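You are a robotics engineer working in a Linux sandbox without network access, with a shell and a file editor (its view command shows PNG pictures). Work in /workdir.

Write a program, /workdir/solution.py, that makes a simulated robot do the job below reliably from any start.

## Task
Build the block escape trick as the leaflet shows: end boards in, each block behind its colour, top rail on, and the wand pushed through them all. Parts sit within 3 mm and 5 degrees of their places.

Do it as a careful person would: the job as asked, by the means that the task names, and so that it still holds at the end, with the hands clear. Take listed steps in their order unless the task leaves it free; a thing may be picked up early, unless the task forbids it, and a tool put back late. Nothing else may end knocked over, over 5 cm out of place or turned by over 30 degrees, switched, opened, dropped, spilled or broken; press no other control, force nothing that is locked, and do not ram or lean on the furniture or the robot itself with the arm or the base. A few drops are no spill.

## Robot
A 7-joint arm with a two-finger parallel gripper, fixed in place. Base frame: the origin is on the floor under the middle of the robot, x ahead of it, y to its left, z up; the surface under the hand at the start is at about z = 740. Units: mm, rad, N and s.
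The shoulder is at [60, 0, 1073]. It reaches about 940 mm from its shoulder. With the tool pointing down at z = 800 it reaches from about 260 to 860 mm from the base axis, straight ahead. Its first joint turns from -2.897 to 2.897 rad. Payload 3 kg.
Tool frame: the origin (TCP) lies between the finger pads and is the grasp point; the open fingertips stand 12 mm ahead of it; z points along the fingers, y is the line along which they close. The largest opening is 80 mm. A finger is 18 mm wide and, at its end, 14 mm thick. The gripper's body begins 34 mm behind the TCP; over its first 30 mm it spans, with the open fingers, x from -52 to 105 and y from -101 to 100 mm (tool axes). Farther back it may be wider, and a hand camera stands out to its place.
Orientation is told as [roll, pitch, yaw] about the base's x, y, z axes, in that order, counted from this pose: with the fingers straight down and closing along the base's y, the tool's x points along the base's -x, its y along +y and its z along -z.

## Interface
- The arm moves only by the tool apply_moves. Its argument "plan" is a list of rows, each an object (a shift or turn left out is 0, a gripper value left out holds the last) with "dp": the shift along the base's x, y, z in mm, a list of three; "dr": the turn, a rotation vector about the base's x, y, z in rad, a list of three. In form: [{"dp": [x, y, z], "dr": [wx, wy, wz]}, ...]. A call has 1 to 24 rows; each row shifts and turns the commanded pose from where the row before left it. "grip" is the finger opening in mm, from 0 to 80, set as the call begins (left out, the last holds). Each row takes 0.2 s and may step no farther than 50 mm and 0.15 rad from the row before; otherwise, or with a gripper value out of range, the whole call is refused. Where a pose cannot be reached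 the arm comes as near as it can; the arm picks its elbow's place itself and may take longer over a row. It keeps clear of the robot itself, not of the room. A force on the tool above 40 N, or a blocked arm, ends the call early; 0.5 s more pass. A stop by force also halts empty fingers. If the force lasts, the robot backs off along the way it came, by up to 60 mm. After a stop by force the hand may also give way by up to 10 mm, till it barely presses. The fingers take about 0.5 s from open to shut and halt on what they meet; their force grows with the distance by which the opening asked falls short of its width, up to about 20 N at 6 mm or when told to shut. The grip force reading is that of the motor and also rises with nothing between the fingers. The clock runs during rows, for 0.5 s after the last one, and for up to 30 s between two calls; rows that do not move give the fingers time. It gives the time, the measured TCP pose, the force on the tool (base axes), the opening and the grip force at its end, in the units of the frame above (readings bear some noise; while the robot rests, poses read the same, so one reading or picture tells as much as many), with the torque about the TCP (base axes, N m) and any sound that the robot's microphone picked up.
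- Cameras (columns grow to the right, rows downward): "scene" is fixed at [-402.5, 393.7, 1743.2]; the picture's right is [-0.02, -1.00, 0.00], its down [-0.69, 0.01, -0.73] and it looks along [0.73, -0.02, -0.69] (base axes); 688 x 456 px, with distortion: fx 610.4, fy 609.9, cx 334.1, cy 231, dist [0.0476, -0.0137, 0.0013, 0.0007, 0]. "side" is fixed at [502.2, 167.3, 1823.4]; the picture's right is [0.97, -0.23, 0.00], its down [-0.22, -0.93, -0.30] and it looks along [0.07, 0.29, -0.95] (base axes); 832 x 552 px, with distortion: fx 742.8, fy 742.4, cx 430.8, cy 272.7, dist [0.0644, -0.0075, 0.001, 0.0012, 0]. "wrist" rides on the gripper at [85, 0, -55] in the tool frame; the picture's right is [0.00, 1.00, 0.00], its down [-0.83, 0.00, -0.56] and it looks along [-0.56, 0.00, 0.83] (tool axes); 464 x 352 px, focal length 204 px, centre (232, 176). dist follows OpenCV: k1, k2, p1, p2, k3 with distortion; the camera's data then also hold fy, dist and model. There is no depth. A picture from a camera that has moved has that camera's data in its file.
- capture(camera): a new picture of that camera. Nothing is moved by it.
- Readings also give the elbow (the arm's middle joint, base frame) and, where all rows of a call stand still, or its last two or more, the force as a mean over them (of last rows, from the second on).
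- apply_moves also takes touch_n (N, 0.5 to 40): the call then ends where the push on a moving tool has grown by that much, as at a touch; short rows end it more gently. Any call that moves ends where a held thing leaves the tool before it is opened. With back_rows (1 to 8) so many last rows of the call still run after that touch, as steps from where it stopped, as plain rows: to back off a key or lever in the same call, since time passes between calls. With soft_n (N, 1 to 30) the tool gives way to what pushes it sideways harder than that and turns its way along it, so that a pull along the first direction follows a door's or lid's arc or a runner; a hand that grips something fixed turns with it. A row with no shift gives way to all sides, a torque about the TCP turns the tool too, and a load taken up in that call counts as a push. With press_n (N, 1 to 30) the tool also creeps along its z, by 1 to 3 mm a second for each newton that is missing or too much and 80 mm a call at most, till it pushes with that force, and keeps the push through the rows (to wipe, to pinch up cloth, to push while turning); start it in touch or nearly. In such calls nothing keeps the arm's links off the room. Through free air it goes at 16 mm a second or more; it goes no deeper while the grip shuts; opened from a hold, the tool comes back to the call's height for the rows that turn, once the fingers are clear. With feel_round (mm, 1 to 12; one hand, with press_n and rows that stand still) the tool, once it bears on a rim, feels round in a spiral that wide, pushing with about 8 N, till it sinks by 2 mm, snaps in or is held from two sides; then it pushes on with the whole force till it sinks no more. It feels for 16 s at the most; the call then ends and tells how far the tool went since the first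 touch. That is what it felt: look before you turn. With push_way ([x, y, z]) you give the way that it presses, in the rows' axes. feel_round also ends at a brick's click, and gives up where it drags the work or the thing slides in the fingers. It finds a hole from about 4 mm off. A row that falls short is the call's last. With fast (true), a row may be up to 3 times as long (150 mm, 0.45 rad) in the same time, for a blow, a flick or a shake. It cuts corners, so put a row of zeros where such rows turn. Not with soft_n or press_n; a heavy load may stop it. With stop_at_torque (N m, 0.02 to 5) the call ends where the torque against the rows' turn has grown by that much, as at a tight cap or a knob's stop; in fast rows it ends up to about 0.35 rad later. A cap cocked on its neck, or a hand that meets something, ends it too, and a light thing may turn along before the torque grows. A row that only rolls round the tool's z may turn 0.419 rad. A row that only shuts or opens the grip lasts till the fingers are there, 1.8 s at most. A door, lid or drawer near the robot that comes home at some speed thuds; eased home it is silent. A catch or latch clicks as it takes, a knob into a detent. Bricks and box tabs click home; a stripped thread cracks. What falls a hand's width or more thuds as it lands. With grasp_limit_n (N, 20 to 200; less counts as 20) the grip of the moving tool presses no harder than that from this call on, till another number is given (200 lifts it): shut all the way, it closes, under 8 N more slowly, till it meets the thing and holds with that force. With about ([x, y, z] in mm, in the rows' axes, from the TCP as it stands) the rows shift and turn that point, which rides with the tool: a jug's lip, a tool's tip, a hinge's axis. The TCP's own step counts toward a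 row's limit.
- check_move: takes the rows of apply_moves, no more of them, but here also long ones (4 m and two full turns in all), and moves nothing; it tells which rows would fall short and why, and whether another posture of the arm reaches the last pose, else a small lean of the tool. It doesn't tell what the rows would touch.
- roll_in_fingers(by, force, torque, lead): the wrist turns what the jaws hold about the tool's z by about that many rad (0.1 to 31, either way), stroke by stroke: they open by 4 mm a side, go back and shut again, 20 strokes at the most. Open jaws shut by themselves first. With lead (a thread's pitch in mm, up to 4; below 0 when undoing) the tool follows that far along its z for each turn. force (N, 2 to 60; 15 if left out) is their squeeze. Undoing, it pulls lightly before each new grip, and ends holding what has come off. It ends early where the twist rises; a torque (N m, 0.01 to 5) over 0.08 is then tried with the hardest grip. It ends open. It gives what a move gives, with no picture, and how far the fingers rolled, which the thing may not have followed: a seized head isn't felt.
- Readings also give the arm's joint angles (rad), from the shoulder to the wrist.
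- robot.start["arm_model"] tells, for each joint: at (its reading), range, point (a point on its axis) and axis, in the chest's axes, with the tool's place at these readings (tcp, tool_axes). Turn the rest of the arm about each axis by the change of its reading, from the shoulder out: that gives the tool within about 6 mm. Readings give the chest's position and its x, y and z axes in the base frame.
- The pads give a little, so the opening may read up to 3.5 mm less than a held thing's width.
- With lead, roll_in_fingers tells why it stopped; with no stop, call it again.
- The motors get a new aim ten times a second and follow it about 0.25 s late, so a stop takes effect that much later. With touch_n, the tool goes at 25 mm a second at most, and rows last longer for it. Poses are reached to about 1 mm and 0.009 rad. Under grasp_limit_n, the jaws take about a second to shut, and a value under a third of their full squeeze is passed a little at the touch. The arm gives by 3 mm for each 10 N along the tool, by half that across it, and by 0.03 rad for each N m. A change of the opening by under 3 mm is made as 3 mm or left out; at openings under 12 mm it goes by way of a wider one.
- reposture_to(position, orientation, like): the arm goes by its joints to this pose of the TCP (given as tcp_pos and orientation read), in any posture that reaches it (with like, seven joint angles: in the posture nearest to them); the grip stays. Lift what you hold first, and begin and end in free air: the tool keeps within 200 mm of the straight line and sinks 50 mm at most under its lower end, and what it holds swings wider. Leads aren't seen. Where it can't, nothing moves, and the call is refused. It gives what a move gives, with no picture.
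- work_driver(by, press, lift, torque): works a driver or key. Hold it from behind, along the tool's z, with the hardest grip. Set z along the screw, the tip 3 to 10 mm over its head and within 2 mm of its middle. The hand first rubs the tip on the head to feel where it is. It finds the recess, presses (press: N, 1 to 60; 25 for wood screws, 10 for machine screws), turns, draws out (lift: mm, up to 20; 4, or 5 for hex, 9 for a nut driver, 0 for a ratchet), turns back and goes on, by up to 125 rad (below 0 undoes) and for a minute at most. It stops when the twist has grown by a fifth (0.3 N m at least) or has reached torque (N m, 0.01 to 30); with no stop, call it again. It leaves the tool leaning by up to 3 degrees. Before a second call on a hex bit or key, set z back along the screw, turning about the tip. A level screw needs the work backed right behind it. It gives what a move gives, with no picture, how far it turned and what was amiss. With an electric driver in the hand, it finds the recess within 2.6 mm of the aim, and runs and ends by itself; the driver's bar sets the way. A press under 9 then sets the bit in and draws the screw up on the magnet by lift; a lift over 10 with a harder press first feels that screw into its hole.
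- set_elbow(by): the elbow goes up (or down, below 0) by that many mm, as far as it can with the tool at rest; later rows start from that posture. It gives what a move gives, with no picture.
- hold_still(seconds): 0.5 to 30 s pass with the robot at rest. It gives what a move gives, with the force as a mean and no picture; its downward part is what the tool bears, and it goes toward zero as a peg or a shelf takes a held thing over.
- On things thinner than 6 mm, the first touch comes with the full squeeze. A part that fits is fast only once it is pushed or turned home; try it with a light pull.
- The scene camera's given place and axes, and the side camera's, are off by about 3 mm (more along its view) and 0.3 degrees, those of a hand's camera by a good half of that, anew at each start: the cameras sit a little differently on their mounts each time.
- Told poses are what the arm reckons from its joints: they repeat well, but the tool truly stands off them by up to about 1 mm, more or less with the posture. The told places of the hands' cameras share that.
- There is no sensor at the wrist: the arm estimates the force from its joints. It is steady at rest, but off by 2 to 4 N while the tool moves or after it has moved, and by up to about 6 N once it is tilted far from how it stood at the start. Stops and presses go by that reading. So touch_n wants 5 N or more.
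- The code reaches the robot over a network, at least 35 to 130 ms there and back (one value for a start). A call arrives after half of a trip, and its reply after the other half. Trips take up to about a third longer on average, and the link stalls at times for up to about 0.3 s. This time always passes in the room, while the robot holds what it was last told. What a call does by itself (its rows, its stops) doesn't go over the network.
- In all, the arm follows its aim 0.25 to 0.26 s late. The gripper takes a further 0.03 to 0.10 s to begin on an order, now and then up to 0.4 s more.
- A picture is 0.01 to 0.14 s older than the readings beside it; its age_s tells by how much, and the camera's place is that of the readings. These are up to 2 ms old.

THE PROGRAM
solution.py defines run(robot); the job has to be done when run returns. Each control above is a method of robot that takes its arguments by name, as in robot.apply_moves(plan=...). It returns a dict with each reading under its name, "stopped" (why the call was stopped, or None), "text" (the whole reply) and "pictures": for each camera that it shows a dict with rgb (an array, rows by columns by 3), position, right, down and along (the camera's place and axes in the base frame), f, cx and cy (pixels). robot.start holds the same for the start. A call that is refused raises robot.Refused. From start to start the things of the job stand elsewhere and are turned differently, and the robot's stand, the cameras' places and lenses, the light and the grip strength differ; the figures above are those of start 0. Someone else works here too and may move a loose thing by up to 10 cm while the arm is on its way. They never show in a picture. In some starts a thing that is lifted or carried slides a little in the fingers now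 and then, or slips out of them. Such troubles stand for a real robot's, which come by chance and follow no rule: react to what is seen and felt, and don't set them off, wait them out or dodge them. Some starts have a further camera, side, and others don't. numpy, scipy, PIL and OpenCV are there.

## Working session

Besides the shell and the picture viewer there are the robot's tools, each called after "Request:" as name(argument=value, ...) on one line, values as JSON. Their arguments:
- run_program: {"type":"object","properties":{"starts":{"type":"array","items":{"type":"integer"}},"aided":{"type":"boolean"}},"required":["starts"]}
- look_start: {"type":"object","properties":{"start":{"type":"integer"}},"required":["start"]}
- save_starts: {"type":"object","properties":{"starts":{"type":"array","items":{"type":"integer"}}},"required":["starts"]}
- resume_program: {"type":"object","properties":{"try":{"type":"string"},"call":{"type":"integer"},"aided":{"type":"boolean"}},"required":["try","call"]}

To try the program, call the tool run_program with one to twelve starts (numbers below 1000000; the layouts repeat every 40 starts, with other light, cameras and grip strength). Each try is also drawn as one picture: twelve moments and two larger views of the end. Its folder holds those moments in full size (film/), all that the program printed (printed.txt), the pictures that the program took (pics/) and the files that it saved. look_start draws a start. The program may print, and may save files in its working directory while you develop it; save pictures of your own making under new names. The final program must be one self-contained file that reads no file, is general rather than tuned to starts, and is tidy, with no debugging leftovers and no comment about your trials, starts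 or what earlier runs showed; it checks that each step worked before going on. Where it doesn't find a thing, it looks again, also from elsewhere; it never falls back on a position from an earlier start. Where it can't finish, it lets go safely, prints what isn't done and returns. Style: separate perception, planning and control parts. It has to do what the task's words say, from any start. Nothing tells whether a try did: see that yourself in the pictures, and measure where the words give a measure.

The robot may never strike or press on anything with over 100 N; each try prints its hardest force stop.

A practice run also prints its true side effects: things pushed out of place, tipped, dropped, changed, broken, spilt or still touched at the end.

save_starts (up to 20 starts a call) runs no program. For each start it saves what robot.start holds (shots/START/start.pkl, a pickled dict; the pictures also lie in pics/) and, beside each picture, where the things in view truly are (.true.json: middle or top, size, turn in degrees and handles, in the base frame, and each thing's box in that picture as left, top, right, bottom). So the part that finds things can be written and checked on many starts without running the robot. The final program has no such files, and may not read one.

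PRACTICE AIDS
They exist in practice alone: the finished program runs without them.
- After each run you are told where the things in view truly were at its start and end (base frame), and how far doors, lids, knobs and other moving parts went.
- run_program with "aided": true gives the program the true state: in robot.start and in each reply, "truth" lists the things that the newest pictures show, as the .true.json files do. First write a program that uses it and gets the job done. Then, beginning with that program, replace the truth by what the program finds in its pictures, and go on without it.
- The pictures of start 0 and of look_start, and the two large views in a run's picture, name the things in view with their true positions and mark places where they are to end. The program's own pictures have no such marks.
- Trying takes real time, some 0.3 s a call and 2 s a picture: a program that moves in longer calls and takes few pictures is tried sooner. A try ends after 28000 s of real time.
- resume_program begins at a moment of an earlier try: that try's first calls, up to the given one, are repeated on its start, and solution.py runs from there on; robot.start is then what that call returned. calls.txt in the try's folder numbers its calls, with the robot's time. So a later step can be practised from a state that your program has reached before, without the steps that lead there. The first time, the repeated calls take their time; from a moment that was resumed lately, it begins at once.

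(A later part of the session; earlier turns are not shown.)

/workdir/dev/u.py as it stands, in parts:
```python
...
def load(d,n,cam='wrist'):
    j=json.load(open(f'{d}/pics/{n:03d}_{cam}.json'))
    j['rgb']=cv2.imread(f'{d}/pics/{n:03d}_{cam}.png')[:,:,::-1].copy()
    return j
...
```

```bash
cd /workdir && ls && cat src/10_geometry.py && cat build.sh
```

```text
__pycache__
build.sh
dev
pics
runs
shots
solution.py
src
start0
tabl.py
v
"""Builds the block escape trick: end boards, blocks, top rail, wand.

Geometry    poses, boxes, and the shapes of the parts and of the hand
Perception  finds things in pictures and fits their shapes to the edges seen
Planning    chooses grasps, places, viewpoints and paths that are clear and within reach
Control     moves the arm, and runs and checks the steps of the job

Lengths are in mm, angles in rad; a pose is a 4 x 4 matrix in the base frame.
"""
import itertools
import time

import cv2
import numpy as np
from scipy.spatial.transform import Rotation


# ======================================================================================
# Geometry
# ======================================================================================

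X, Y, Z = np.eye(3)
DEG = np.pi / 180
TABLE = 740.0


def unit(v):
    return v / np.maximum(np.linalg.norm(v, axis=-1, keepdims=True), 1e-9)


def wrap(angle, period=2 * np.pi):
    return (angle + period / 2) % period - period / 2


def shift(x=0.0, y=0.0, z=0.0):
    pose = np.eye(4)
    pose[:3, 3] = x, y, z
    return pose


def turn(rotation_vector):
    pose = np.eye(4)
    pose[:3, :3] = cv2.Rodrigues(np.asarray(rotation_vector, float))[0]
    return pose


def upright(x, y, z, yaw):
    return shift(x, y, z) @ turn(Z * yaw)


def frame(x_axis, y_axis, z_axis, origin):
    pose = np.eye(4)
    pose[:3] = np.column_stack([x_axis, y_axis, z_axis, origin])
    return pose


def inverse(pose):
    return np.linalg.inv(pose)


def carry(pose, points):
    return np.asarray(points, float) @ pose[:3, :3].T + pose[:3, 3]


def yaw_of(pose):
    return np.arctan2(pose[1, 0], pose[0, 0])


def difference(start, end):
    """The shift and the rotation vector, in base axes, that lead from one pose to another."""
    return end[:3, 3] - start[:3, 3], Rotation.from_matrix(end[:3, :3] @ start[:3, :3].T).as_rotvec()


def displaced(pose, move, spin):
    """The pose, shifted and turned about its own origin."""
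    result = turn(spin) @ pose
    result[:3, 3] = pose[:3, 3] + move
    return result


def apart(a, b):
    """The distance and the angle between two poses."""
    move, spin = difference(a, b)
    return np.linalg.norm(move), np.linalg.norm(spin)


class Boxes:
    """A set of oriented boxes."""

    def __init__(self, poses=(), halves=()):
        self.poses = np.reshape(poses, (-1, 4, 4)).astype(float)
        self.halves = np.reshape(halves, (-1, 3)).astype(float)

    @staticmethod
    def spanning(*spans):
        """Boxes given as (x0, x1, y0, y1, z0, z1)."""
        spans = np.reshape(spans, (-1, 3, 2))
        return Boxes([shift(*s.mean(1)) for s in spans], np.ptp(spans, axis=2) / 2)

    def __add__(self, other):
        return Boxes(np.concatenate([self.poses, other.poses]), np.concatenate([self.halves, other.halves]))

    def at(self, pose):
        return Boxes(pose @ self.poses, self.halves)

    def grown(self, margin):
        return Boxes(self.poses, np.maximum(self.halves + margin, 0.01))

    def corners(self):
        signs = np.array(list(itertools.product((-1, 1), repeat=3)))
        local = signs * self.halves[:, None]
        return (local @ self.poses[:, :3, :3].transpose(0, 2, 1) + self.poses[:, None, :3, 3]).reshape(-1, 3)

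    def hide(self, points, eye):
        """Which of the points cannot be seen from the eye."""
        axes, centres = self.poses[:, :3, :3], self.poses[:, None, :3, 3]
        origin, ray = (points - centres) @ axes, (eye - points) @ axes
        ray[np.abs(ray) < 1e-9] = 1e-9
        a, b = (-self.halves[:, None] - origin) / ray, (self.halves[:, None] - origin) / ray
        enter, leave = np.minimum(a, b).max(2), np.maximum(a, b).min(2)
        return ((enter < leave) & (leave > 0) & (enter < 1)).any(0)

    def clearance(self, poses, others, far=30.0):
        """For these boxes at each of the poses, the gap to the others, up to far (separating axes)."""
        mine = np.reshape(poses, (-1, 1, 4, 4)) @ self.poses
        result = np.full(len(mine), far)
        offset = np.einsum('kji,nmkj->nmki', others.poses[:, :3, :3],
                           mine[:, :, None, :3, 3] - others.poses[:, :3, 3], optimize=True)
        outside = np.linalg.norm(np.maximum(np.abs(offset) - others.halves, 0), axis=-1)
        n, m, k = np.nonzero(outside - np.linalg.norm(self.halves, axis=1)[:, None] < far)
        if len(n):
            own = mine[n, m, :3, :3].transpose(0, 2, 1) @ others.poses[k, :3, :3]
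            fixed = np.broadcast_to(np.eye(3), own.shape)
            axes = np.concatenate([own, fixed, unit(np.cross(own[:, :, None], fixed[:, None])).reshape(-1, 9, 3)], 1)
            gaps = (np.abs(axes @ offset[n, m, k][..., None]) - np.abs(axes) @ others.halves[k][..., None]
                    - np.abs(axes @ own.transpose(0, 2, 1)) @ self.halves[m][..., None])[..., 0]
            gaps[np.linalg.norm(axes, axis=2) < 0.5] = -np.inf
            np.minimum.at(result, n, gaps.max(1))
        return result


# The hand, in the tool frame.
TOOL_DOWN = np.diag([-1.0, 1.0, -1.0, 1.0])
CAMERA_TILT = np.arcsin(0.563)
CAMERA_MOUNT = frame(Y, [-np.cos(CAMERA_TILT), 0, -np.sin(CAMERA_TILT)],
                     [-np.sin(CAMERA_TILT), 0, np.cos(CAMERA_TILT)], [85, 0, -55])
PALM = Boxes.spanning((-28, 28, -101, 101, -100, -36))
HAND_BODY = (PALM + Boxes.spanning((-52, 0, -40, 40, -100, -44), (28, 80, -15, 15, -110, -66),
                                   (-55, 55, -55, 55, -290, -100))
             + Boxes.spanning((-22, 22, -14, 14, -34, -5)).at(CAMERA_MOUNT))
MAX_GAP = 80.0


def fingers(gap):
    g = gap / 2
    one = Boxes.spanning((-9, 9, g, g + 14, -9, 12), (-10.5, 10.5, g + 2, g + 20, -19, -9),
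                         (-10.5, 10.5, g + 5, g + 27, -36, -19))
    return one + one.at(turn(Z * np.pi))


def tool_pose(position, yaw, pitch=0.0, roll=0.0):
    """A pose of the tool; a pitch above 0 raises the camera's side."""
    return shift(*position) @ turn(Z * yaw) @ turn(Y * pitch) @ turn(X * roll) @ TOOL_DOWN
#!/bin/bash
cd /workdir
python3 - "$@" <<'P'
import sys, glob
parts=[open(f).read().strip('\n') for f in sorted(glob.glob('src/*.py'))]
open('dev/sol.py','w').write('\n\n\n'.join(parts)+'\n')
parts+=[open(f).read().strip('\n') for f in sys.argv[1:]]
open('solution.py','w').write('\n\n\n'.join(parts)+'\n')
P
python3 -m py_compile solution.py
```

```bash
cd /workdir && cat dev/u.py dev/mont.py dev/base.py dev/collect.py; ls runs/008_start40 runs/008_start40/pics; cat shots/0/pics/*side.true.json | head -c 3500
```

```text
import cv2, json, glob, numpy as np
from scipy.spatial.transform import Rotation as Rot
from scipy.optimize import least_squares
def load(d,n,cam='wrist'):
    j=json.load(open(f'{d}/pics/{n:03d}_{cam}.json'))
    j['rgb']=cv2.imread(f'{d}/pics/{n:03d}_{cam}.png')[:,:,::-1].copy()
    return j
class Cam:
    def __init__(s,j,corr=None):
        s.p=np.array(j['position'],float); R=np.array([j['right'],j['down'],j['along']],float).T
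        u,_,v=np.linalg.svd(R); s.R=u@v; s.f=j['f']; s.c=np.array([j['cx'],j['cy']]); s.im=j['rgb']
        if corr is not None:
            s.p=s.p+s.R@corr[:3]; s.R=s.R@Rot.from_rotvec(corr[3:6]).as_matrix()
            if len(corr)>6: s.f=s.f*(1+corr[6])
    def proj(s,P):
        q=(np.asarray(P,float)-s.p)@s.R
        return q[...,:2]/q[...,2:]*s.f+s.c-0.5
    def back(s,uv,z):
        uv=np.asarray(uv,float); d=np.concatenate([(uv+0.5-s.c)/s.f,np.ones(uv.shape[:-1]+(1,))],-1)@s.R.T
        return s.p+d*((z-s.p[2])/d[...,2:])
    def ortho(s,o,ex,ey,xr,yr,res):
        xs=np.arange(xr[0],xr[1],res); ys=np.arange(yr[1],yr[0],-res)
        X,Y=np.meshgrid(xs,ys); P=np.array(o)+X[...,None]*np.array(ex)+Y[...,None]*np.array(ey)
        uv=s.proj(P).astype(np.float32)
        return cv2.remap(s.im,uv[...,0],uv[...,1],cv2.INTER_CUBIC)
def grid(im,xr,yr,res,step=5,gain=1.6):
    im=np.clip(im[:,:,::-1].astype(np.float32)*gain,0,255).astype(np.uint8).copy(); o=im.copy()
    for x in np.arange(np.ceil(xr[0]/step)*step,xr[1],step):
        u=int(round((x-xr[0])/res)); cv2.line(o,(u,0),(u,im.shape[0]),(255,255,0),1)
        if x%(2*step)==0: cv2.putText(im,'%d'%x,(u+1,12),0,0.4,(0,255,255),1); cv2.putText(o,'%d'%x,(u+1,12),0,0.4,(0,255,255),1)
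    for y in np.arange(np.ceil(yr[0]/step)*step,yr[1],step):
        v=int(round((yr[1]-y)/res)); cv2.line(o,(0,v),(im.shape[1],v),(255,255,0),1)
        if y%(2*step)==0: cv2.putText(im,'%d'%y,(1,v-1),0,0.4,(0,255,255),1); cv2.putText(o,'%d'%y,(1,v-1),0,0.4,(0,255,255),1)
    return cv2.addWeighted(im,0.75,o,0.25,0)
import sys, cv2, numpy as np, glob, os
def mont(files,out,scale=2,cols=2,gain=1.0):
    ims=[]
    for f in files:
        im=cv2.imread(f)
        im=np.clip(im.astype(np.float32)*gain,0,255).astype(np.uint8)
        im=cv2.resize(im,None,fx=scale,fy=scale,interpolation=cv2.INTER_CUBIC if scale>1 else cv2.INTER_AREA)
        cv2.putText(im,os.path.basename(f)[:-4],(5,18),0,0.6,(0,255,255),1)
        ims.append(im)
    h=max(i.shape[0] for i in ims); w=max(i.shape[1] for i in ims)
    ims=[cv2.copyMakeBorder(i,0,h-i.shape[0],0,w-i.shape[1],0) for i in ims]
    while len(ims)%cols: ims.append(ims[0]*0)
    cv2.imwrite(out,np.vstack([np.hstack(ims[r:r+cols]) for r in range(0,len(ims),cols)]))
if __name__=='__main__':
    d=sys.argv[1]; sc=float(sys.argv[2]); cols=int(sys.argv[3]); g=float(sys.argv[4])
    fs=[]
    for n in sys.argv[5:]: fs+=sorted(glob.glob(f'{d}/pics/{int(n):03d}_*.png'))
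    mont(fs,'v/m.png',sc,cols,g)
import numpy as np, pickle, os
from scipy.spatial.transform import Rotation as Rot
R0=np.diag([-1.,1,-1])
def tool(yaw,pitch=0,roll=0):
    return Rot.from_euler('ZYX',[yaw,pitch,roll],degrees=True).as_matrix()@R0
class A:
    def __init__(s,robot):
        s.r=robot; s.last=robot.start; s.sync()
    def meas(s): return np.array(s.last['tcp_pos']), Rot.from_euler('xyz',s.last['orientation']).as_matrix()@R0
    def sync(s): s.p,s.R=s.meas()
    def go(s,p,R=None,step=45,tail=0,say=True,**k):
        R=s.R if R is None else R
        p=np.array(p,float); d=p-s.p; w=Rot.from_matrix(R@s.R.T).as_rotvec()
        n=int(max(np.linalg.norm(d)/step,np.linalg.norm(w)/0.14))+1
        rows=[{'dp':(d/n).tolist(),'dr':(w/n).tolist()}]*n+[{'dp':[0,0,0]}]*tail
        s.p=p; s.R=R
        while rows:
            s.last=s.r.apply_moves(plan=rows[:24],**k); rows=rows[24:]
            if s.last['stopped'] or 'out of reach' in s.last['text']:
                if not s.last['stopped']: print('   SHORT',[l for l in s.last['text'].split('\n') if 'reach' in l])
                s.sync(); break
        m,M=s.meas()
        if say: print('go',np.round(p,1),'err',np.round(m-p,1),np.round(Rot.from_matrix(M@R.T).as_rotvec(),3),s.last['stopped'],s.last['force'],s.last['finger_gap'],s.last['grip_force'],s.last['clock'])
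    def grip(s,g,n=3,**k):
        s.last=s.r.apply_moves(plan=[{'dp':[0,0,0]}]*n,grip=g,**k); print('grip',g,s.last['finger_gap'],s.last['grip_force'],s.last['force'],s.last['stopped'],s.last['clock'])
import pickle
SH=np.array([60.,0,1073])
def meas(r): return tool_pose(r['tcp_pos'],*r['orientation'][::-1])
def run(robot):
    st={'aim':meas(robot.start)}; log=[]
    def go(poses):
        rows=[]
        for P in poses:
            d,w=difference(st['aim'],P); n=int(max(np.linalg.norm(d)/48,np.linalg.norm(w)/0.145))+1
            rows+=[{'dp':(d/n).tolist(),'dr':(w/n).tolist()}]*n; st['aim']=P
        while rows:
            r=robot.apply_moves(plan=rows[:24]); rows=rows[24:]
            if r['stopped'] or 'out of reach' in r['text']:
                print('SHORT',r['stopped'],[l for l in r['text'].split('\n') if 'reach' in l]); st['aim']=meas(r); break
        st['r']=r
    def snap(tag,cam='wrist'):
        c=robot.capture(camera=cam); log.append(dict(tag=tag,cam=cam,pic=c['pictures'][cam],truth=c['truth'],tool=meas(st['r']),gap=st['r']['finger_gap']))
    def campose(p,yaw,pitch):
        T=tool_pose([0,0,0],yaw,pitch); T[:3,3]=np.array(p)-(T@CAMERA_MOUNT)[:3,3]; return T
    s=robot.start['pictures']['scene']; c=s['position']+s['along']*(TABLE-s['position'][2])/s['along'][2]
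    az0=np.arctan2(c[1],c[0])
    a=st['aim'].copy(); a[2,3]=1075; go([a])
    azs=np.arctan2(a[1,3],a[0,3])
    first=True
    for k in (-1.5,-0.5,0.5,1.5):
        az=az0+(k*27+8)*DEG
        P=campose([650*np.cos(az),650*np.sin(az),1170],az+90*DEG,CAMERA_TILT)
        if first: go([tool_pose([500*np.cos((az+azs)/2),500*np.sin((az+azs)/2),1075],(az+90*DEG)/2)]); first=False
        go([P]); snap('survey')
    snap('survey','scene')
    T={}
    for l in log+[robot.start]:
        for t in l['truth']: T.setdefault(t['name'],t)
    for name,h in (('green block',210),('end board',150),('yellow block',130),('weighted plinth',170),('black wand',190)):
        p=np.array(T[name]['centre']); az=np.arctan2(p[1],p[0]); r=min(np.hypot(*p[:2])-45,690)
        P=campose([r*np.cos(az),r*np.sin(az),p[2]+h],az,8*DEG)
        up=st['aim'].copy(); up[2,3]=max(up[2,3],950); hi=P.copy(); hi[2,3]=max(P[2,3],950)
        go([up,hi,P]); snap(name)
    snap('end','scene')
    pickle.dump(dict(log=log,start=robot.start),open('log.pkl','wb'))
runs/008_start40:
calls.txt
film
film.png
log.pkl
pics
printed.txt
solution.py

runs/008_start40/pics:
000_scene.json
000_scene.png
000_side.json
000_side.png
000_wrist.json
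000_wrist.png
005_wrist.json
005_wrist.png
007_wrist.json
007_wrist.png
009_wrist.json
009_wrist.png
012_wrist.json
012_wrist.png
013_scene.json
013_scene.png
015_wrist.json
015_wrist.png
018_wrist.json
018_wrist.png
020_wrist.json
020_wrist.png
023_wrist.json
023_wrist.png
025_wrist.json
025_wrist.png
026_scene.json
026_scene.png
{"time_s": 0.0, "things": [{"name": "weighted plinth", "centre": [506.0, 374.0, 755.0], "size": [280.0, 100.0, 30.0], "yaw": -124.0, "tilt": 0, "foot_top_z": [740.0, 770.0], "box": [332, 260, 465, 464]}, {"name": "green block", "centre": [420.0, 612.0, 762.0], "size": [32.0, 32.0, 32.0], "yaw": -54.0, "tilt": 0, "foot_top_z": [746.0, 778.0], "box": [295, 203, 327, 237]}, {"name": "red block", "centre": [415.0, 520.0, 762.0], "size": [32.0, 32.0, 32.0], "yaw": -43.0, "tilt": 0, "foot_top_z": [746.0, 778.0], "box": [304, 260, 335, 293]}, {"name": "yellow block", "centre": [376.0, 662.0, 762.0], "size": [32.0, 32.0, 32.0], "yaw": -133.0, "tilt": 0, "foot_top_z": [746.0, 778.0], "box": [261, 180, 293, 213]}, {"name": "purple block", "centre": [328.0, 619.0, 762.0], "size": [32.0, 32.0, 32.0], "yaw": -49.0, "tilt": 0, "foot_top_z": [746.0, 778.0], "box": [234, 211, 268, 246]}, {"name": "orange block", "centre": [463.0, 562.0, 762.0], "size": [32.0, 32.0, 32.0], "yaw": 41.0, "tilt": 0, "foot_top_z": [746.0, 778.0], "box": [330, 227, 361, 260]}, {"name": "blue block", "centre": [372.0, 570.0, 762.0], "size": [32.0, 32.0, 32.0], "yaw": 41.0, "tilt": 0, "foot_top_z": [746.0, 778.0], "box": [269, 235, 301, 269]}, {"name": "end board", "centre": [444.0, 686.0, 774.0], "size": [12.0, 44.0, 57.0], "yaw": -49.0, "tilt": 0, "foot_top_z": [746.0, 803.0], "box": [303, 154, 330, 190]}, {"name": "end board", "centre": [497.0, 626.0, 774.0], "size": [12.0, 44.0, 57.0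], "yaw": -49.0, "tilt": 0, "foot_top_z": [746.0, 803.0], "box": [346, 182, 371, 217]}, {"name": "top rail", "centre": [871.0, 320.0, 762.0], "size": [268.0, 38.0, 12.0], "yaw": -45.0, "tilt": 0, "foot_top_z": [756.0, 768.0], "box": [566, 278, 749, 396]}, {"name": "black wand", "centre": [836.0, 284.0, 762.0], "size": [294.0, 12.0, 12.0], "yaw": -45.0, "tilt": 0, "foot_top_z": [756.0, 768.0], "box": [547, 310, 737, 423]}]}
```

```bash
cd /workdir && python3 dev/mont.py runs/008_start40 1.0 4 1.0 5 7 9 12 15 18 20 23 25 && ls start0/pics
```

```text
000_scene.json
000_scene.png
000_side.json
000_side.png
000_wrist.json
000_wrist.png
```

View /workdir/v/m.png

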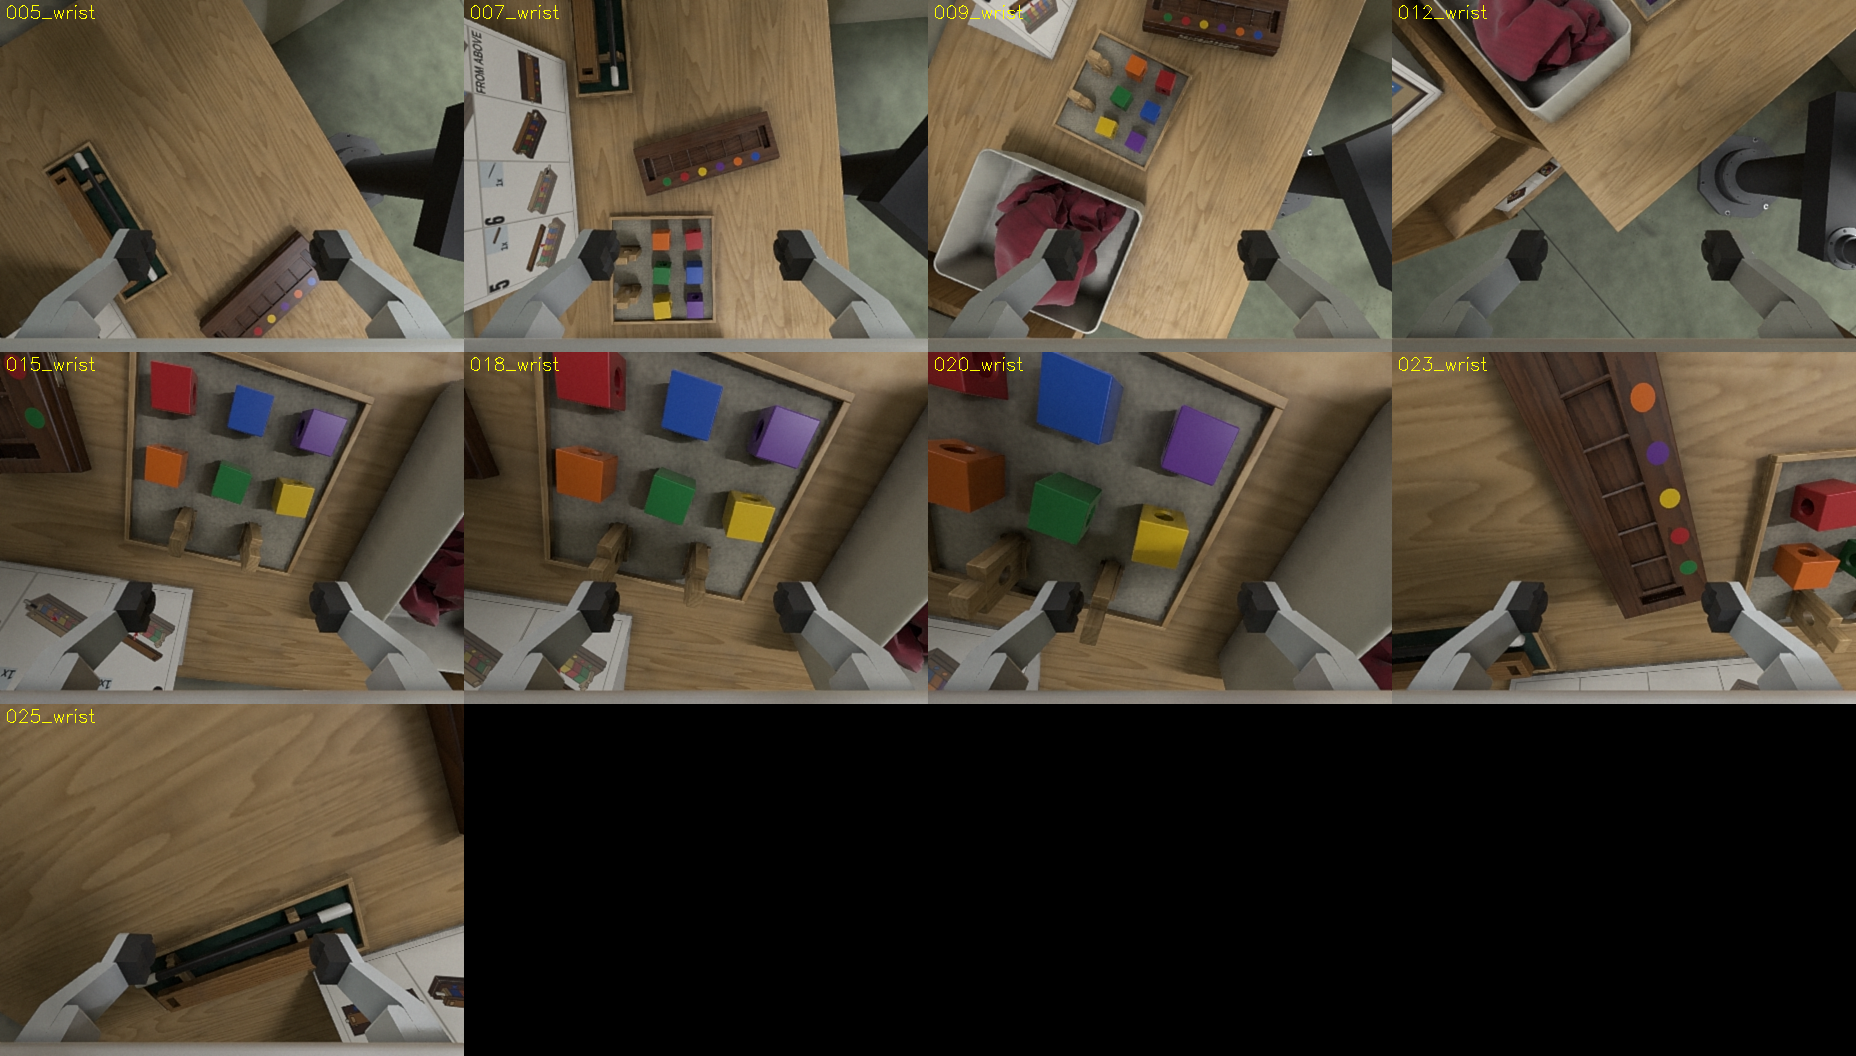

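View /workdir/runs/008_start40/pics/000_scene.png

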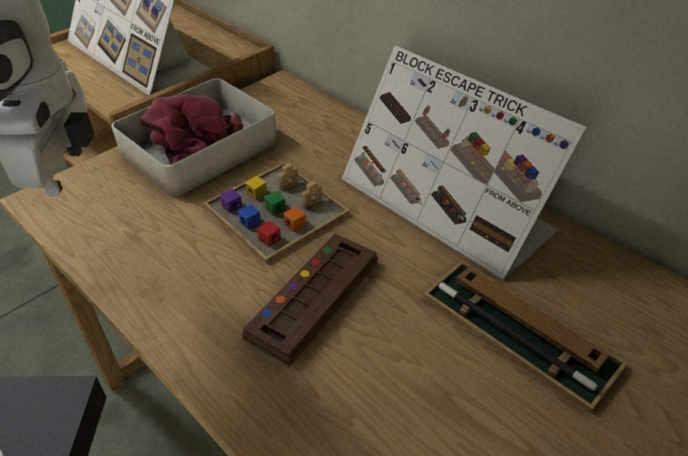

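View /workdir/runs/008_start40/pics/000_side.png

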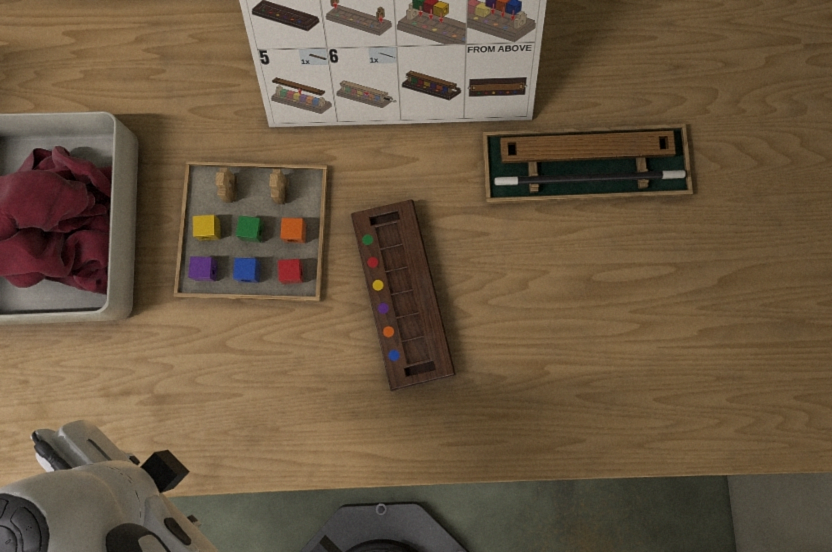

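```bash
cd /workdir && python3 - <<'P'
import sys; sys.path.insert(0,'dev')
from mont import mont
import glob,cv2,numpy as np
ims=[]
for s in range(0,20):
    im=cv2.imread(glob.glob(f'shots/{s}/pics/*scene.png')[0]); im=cv2.resize(im,(400,266),interpolation=cv2.INTER_AREA); cv2.putText(im,str(s),(5,20),0,0.7,(0,255,255),2); ims.append(im)
cv2.imwrite('v/m.png',np.vstack([np.hstack(ims[r:r+5]) for r in range(0,20,5)]))
P
```

```text
(no output)
```

View /workdir/v/m.png

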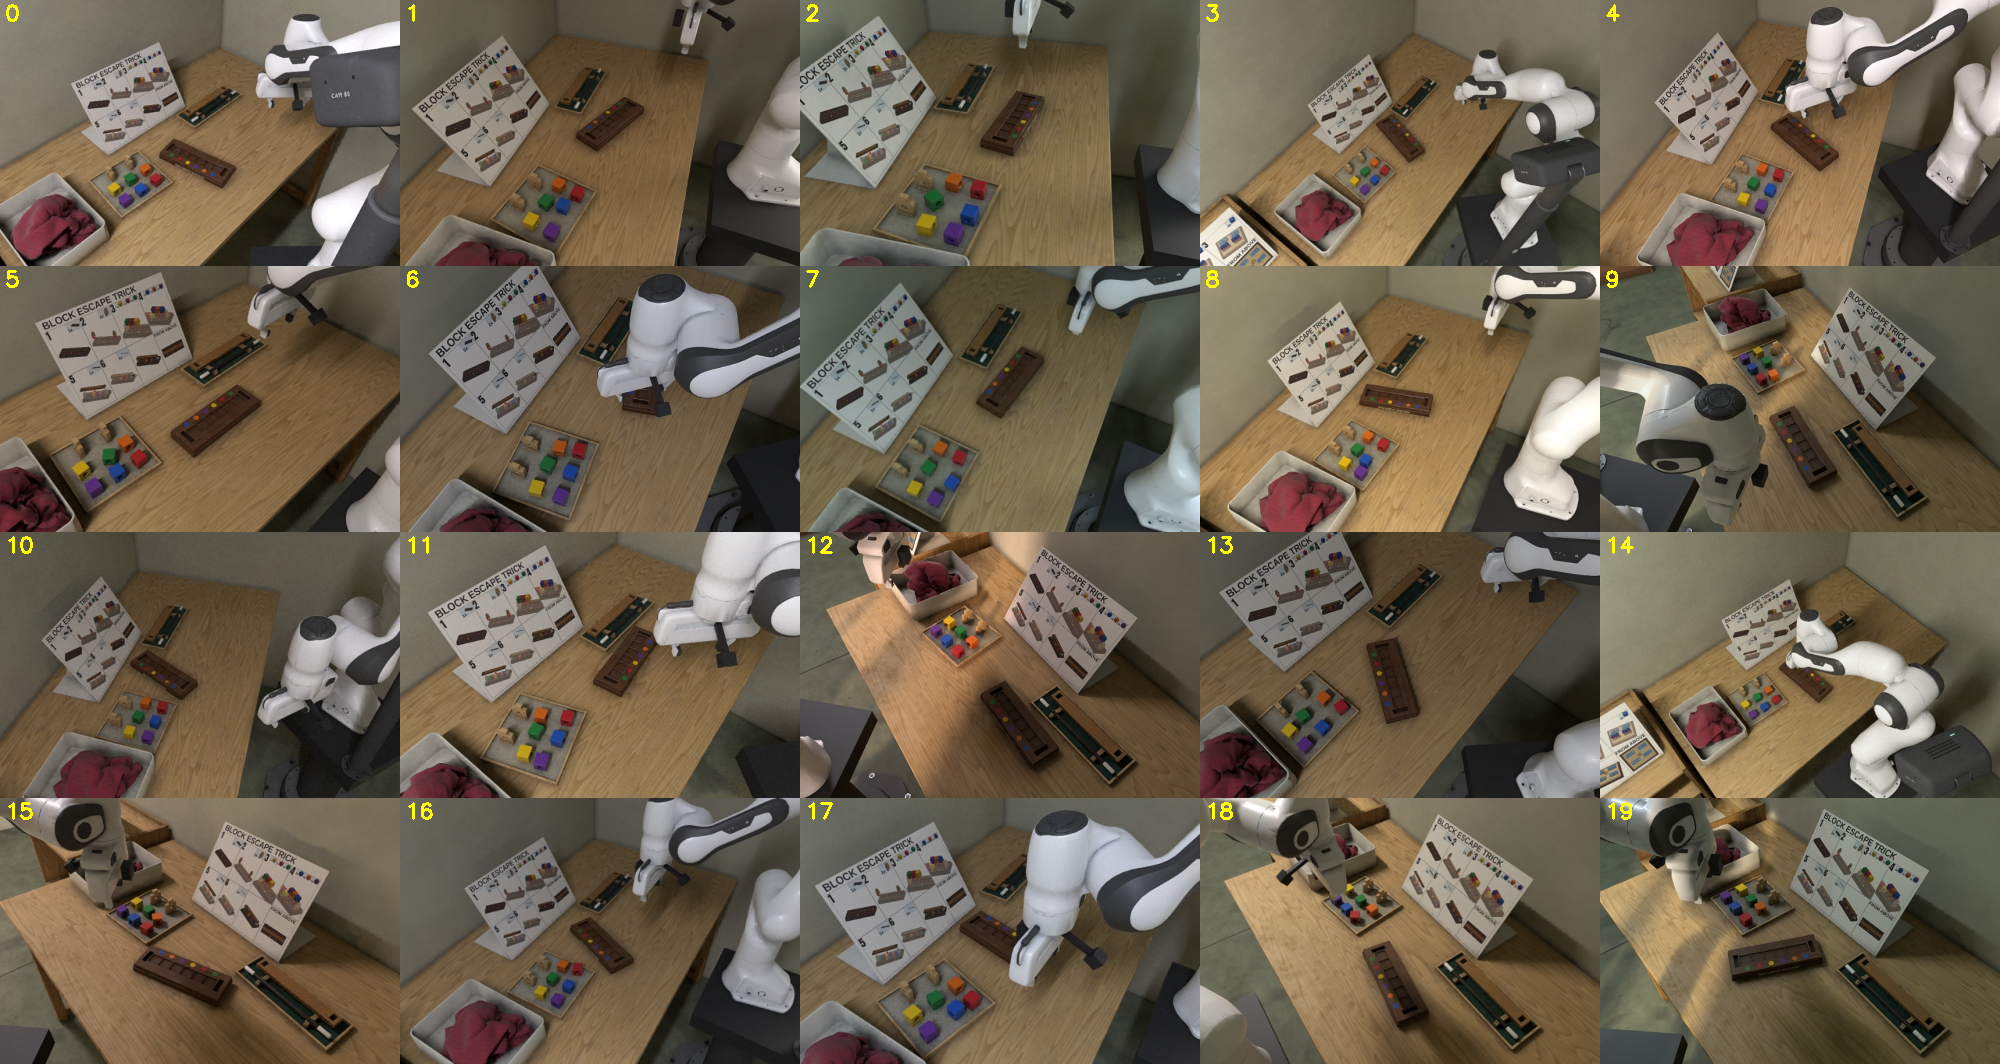

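```bash
cd /workdir && python3 - <<'P'
import pickle
d=pickle.load(open('runs/008_start40/log.pkl','rb'))
print([k for k in d['start']])
for l in d['log'][:6]:
    print(l['tag'],l['cam'],[t['name'] for t in l['truth']], {k:(v if k not in('rgb',) else v.shape) for k,v in l['pic'].items()} if l['cam']=='scene' else '')
print(d['log'][4]['truth'])
print(d['start']['arm_model'])
P
tail -n 45 runs/007_start5/solution.py; ls runs
```

```text
['stopped', 'text', 'clock', 'tcp_pos', 'orientation', 'force', 'moment', 'finger_gap', 'grip_force', 'joint angles', 'elbow', 'chest position', 'chest axes', 'truth', 'pictures', 'arm_model']
survey wrist ['weighted plinth', 'green block', 'red block', 'yellow block', 'purple block', 'orange block', 'blue block', 'end board', 'end board', 'top rail', 'black wand', 'wand tray'] 
survey wrist ['weighted plinth', 'green block', 'red block', 'yellow block', 'purple block', 'orange block', 'blue block', 'end board', 'end board', 'top rail', 'black wand', 'block tray', 'block escape leaflet'] 
survey wrist ['weighted plinth', 'green block', 'red block', 'yellow block', 'purple block', 'orange block', 'blue block', 'end board', 'end board', 'top rail', 'black wand', 'red t-shirt', 'washing basket', 'block tray'] 
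survey wrist ['weighted plinth', 'green block', 'red block', 'yellow block', 'purple block', 'orange block', 'blue block', 'end board', 'end board', 'top rail', 'black wand'] 
survey scene ['weighted plinth', 'green block', 'red block', 'yellow block', 'purple block', 'orange block', 'blue block', 'end board', 'end board', 'top rail', 'black wand'] {'position': array([ 545.3, -315.7, 1565. ]), 'right': array([ 1.    , -0.0011,  0.    ]), 'down': array([-7.000e-04, -6.846e-01, -7.289e-01]), 'along': array([ 0.0008,  0.7289, -0.6846]), 'f': 592.3, 'cx': 334.1, 'cy': 231.0, 'fy': 591.9, 'dist': array([ 0.0476, -0.0137,  0.0013,  0.0007,  0.    ]), 'model': 'radial', 'age_s': 0.106, 'rgb': (456, 688, 3)}
green block wrist ['weighted plinth', 'green block', 'red block', 'yellow block', 'purple block', 'orange block', 'blue block', 'end board', 'end board', 'top rail', 'black wand', 'block tray', 'red t-shirt', 'washing basket', 'block escape leaflet'] 
[{'name': 'weighted plinth', 'centre': [506.0, 374.0, 755.0], 'size': [280.0, 100.0, 30.0], 'yaw': -124.0, 'tilt': 0, 'foot_top_z': [740.0, 770.0]}, {'name': 'green block', 'centre': [420.0, 612.0, 762.0], 'size': [32.0, 32.0, 32.0], 'yaw': -54.0, 'tilt': 0, 'foot_top_z': [746.0, 778.0]}, {'name': 'red block', 'centre': [415.0, 520.0, 762.0], 'size': [32.0, 32.0, 32.0], 'yaw': -43.0, 'tilt': 0, 'foot_top_z': [746.0, 778.0]}, {'name': 'yellow block', 'centre': [377.0, 662.0, 762.0], 'size': [32.0, 32.0, 32.0], 'yaw': -133.0, 'tilt': 0, 'foot_top_z': [746.0, 778.0]}, {'name': 'purple block', 'centre': [328.0, 619.0, 762.0], 'size': [32.0, 32.0, 32.0], 'yaw': -49.0, 'tilt': 0, 'foot_top_z': [746.0, 778.0]}, {'name': 'orange block', 'centre': [463.0, 562.0, 762.0], 'size': [32.0, 32.0, 32.0], 'yaw': 41.0, 'tilt': 0, 'foot_top_z': [746.0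, 778.0]}, {'name': 'blue block', 'centre': [372.0, 570.0, 762.0], 'size': [32.0, 32.0, 32.0], 'yaw': 41.0, 'tilt': 0, 'foot_top_z': [746.0, 778.0]}, {'name': 'end board', 'centre': [444.0, 686.0, 774.0], 'size': [12.0, 44.0, 57.0], 'yaw': -49.0, 'tilt': 0, 'foot_top_z': [746.0, 803.0]}, {'name': 'end board', 'centre': [497.0, 626.0, 774.0], 'size': [12.0, 44.0, 57.0], 'yaw': -49.0, 'tilt': 0, 'foot_top_z': [746.0, 803.0]}, {'name': 'top rail', 'centre': [871.0, 320.0, 762.0], 'size': [268.0, 38.0, 12.0], 'yaw': -45.0, 'tilt': 0, 'foot_top_z': [756.0, 768.0]}, {'name': 'black wand', 'centre': [836.0, 284.0, 762.0], 'size': [294.0, 12.0, 12.0], 'yaw': -45.0, 'tilt': 0, 'foot_top_z': [756.0, 768.0]}]
{'at': [1.30935, -0.44017, 0.02845, 2.62044, 0.01518, 0.96115, 1.32732], 'range': [[-2.86234, 2.86234], [-1.72788, 1.72788], [-2.86234, 2.86234], [0.10472, 3.03687], [-2.86234, 2.86234], [-0.57596, 3.12414], [-3.64774, 2.07694]], 'point': [[60.0, 0.0, 0.0], [60.0, 0.0, 0.0], [25.2, -130.1, 285.9], [42.2, -57.4, 321.0], [128.5, 294.2, 168.8], [128.5, 294.2, 168.8], [149.8, 379.6, 61.8]], 'axis': [[0.0, 0.0, 1.0], [-0.966, 0.2584, 0.0], [-0.1101, -0.4116, 0.9047], [-0.9723, 0.2334, -0.0121], [0.1981, 0.7956, -0.5725], [-0.9703, 0.2419, 0.0003], [-0.0003, 0.0002, -1.0]], 'slides': [False, False, False, False, False, False, False], 'tcp': [149.7, 379.7, -38.2], 'tool_axes': [[-1.0, 0.0008, 0.0003], [0.0008, 1.0, 0.0002], [-0.0003, 0.0002, -1.0]]}
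    def meas(s): return np.array(s.last['tcp_pos']), Rot.from_euler('xyz',s.last['orientation']).as_matrix()@R0
    def sync(s): s.p,s.R=s.meas()
    def go(s,p,R=None,step=45,tail=0,say=True,**k):
        R=s.R if R is None else R
        p=np.array(p,float); d=p-s.p; w=Rot.from_matrix(R@s.R.T).as_rotvec()
        n=int(max(np.linalg.norm(d)/step,np.linalg.norm(w)/0.14))+1
        rows=[{'dp':(d/n).tolist(),'dr':(w/n).tolist()}]*n+[{'dp':[0,0,0]}]*tail
        s.p=p; s.R=R
        while rows:
            s.last=s.r.apply_moves(plan=rows[:24],**k); rows=rows[24:]
            if s.last['stopped'] or 'out of reach' in s.last['text']:
                if not s.last['stopped']: print('   SHORT',[l for l in s.last['text'].split('\n') if 'reach' in l])
                s.sync(); break
        m,M=s.meas()
        if say: print('go',np.round(p,1),'err',np.round(m-p,1),np.round(Rot.from_matrix(M@R.T).as_rotvec(),3),s.last['stopped'],s.last['force'],s.last['finger_gap'],s.last['grip_force'],s.last['clock'])
    def grip(s,g,n=3,**k):
        s.last=s.r.apply_moves(plan=[{'dp':[0,0,0]}]*n,grip=g,**k); print('grip',g,s.last['finger_gap'],s.last['grip_force'],s.last['force'],s.last['stopped'],s.last['clock'])
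def tr(r,name):
    for t in r['truth']:
        if t['name']==name: print('   T',t)
def run(robot):
    a=A(robot)
    a.go([560,-280,900],tool(-25)); a.grip(0)
    for pitch,roll,g in ((30,0,0),(45,0,0),(55,0,0),(65,0,0),(75,0,0),(-20,0,0),(-30,0,0),(-40,0,0),(-50,0,0),(0,15,0),(0,25,0),(0,35,0),(0,-25,0),(0,-35,0),(0,15,50),(0,25,50),(0,0,50)):
        yaw=-25 if pitch>=0 else 110
        a.go([a.p[0],a.p[1],880],say=False,grip=g)
        if abs(Rot.from_matrix(tool(yaw)@a.R.T).as_rotvec()[2])>2: a.go([480,-280,880],tool(40),say=False)
        a.go([480,-280,880],tool(yaw,pitch,roll),say=False)
        z0=775 if -25<pitch<50 and abs(roll)<20 else 830
        a.go([480,-280,z0],say=False)
        a.go([480,-280,735],step=5,touch_n=6,say=False)
        print(pitch,roll,g,'->',a.last['tcp_pos'],a.last['orientation'],a.last['force'],a.last['moment'],bool(a.last['stopped']))
    a.go([a.p[0],a.p[1],900])
    # wand, by its end
    d=np.array([np.cos(np.radians(-89)),np.sin(np.radians(-89)),0])
    for off in (135,80):
        P=np.array([695,-168,765.])+d*off
        a.go(P+[0,0,100],tool(91),grip=30); a.go(P); a.grip(0); a.go(P+[0,0,60],step=15,tail=3)
        tr(robot.capture(camera='wrist'),'black wand'); tr(robot.capture(camera='scene'),'black wand')
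        a.go(P+[0,0,1],step=15); a.grip(30); a.go(P+[0,0,100])
    for off in (0,50,90):
        P=np.array([745,-167,764.])+d*off
        a.go(P+[0,0,100],tool(91),grip=52); a.go(P); a.grip(0); a.go(P+[0,0,60],step=15,tail=3)
        tr(robot.capture(camera='wrist'),'top rail');  tr(robot.capture(camera='scene'),'top rail')
        a.go(P+[0,0,1],step=15); a.grip(52); a.go(P+[0,0,100])
003_start5
004_start5
005_start5
006_start5
007_start5
008_start40
008_start41
008_start42
008_start43
008_start44
008_start46
008_start47
008_start48
008_start49
008_start51
008_start54
008_start62
```

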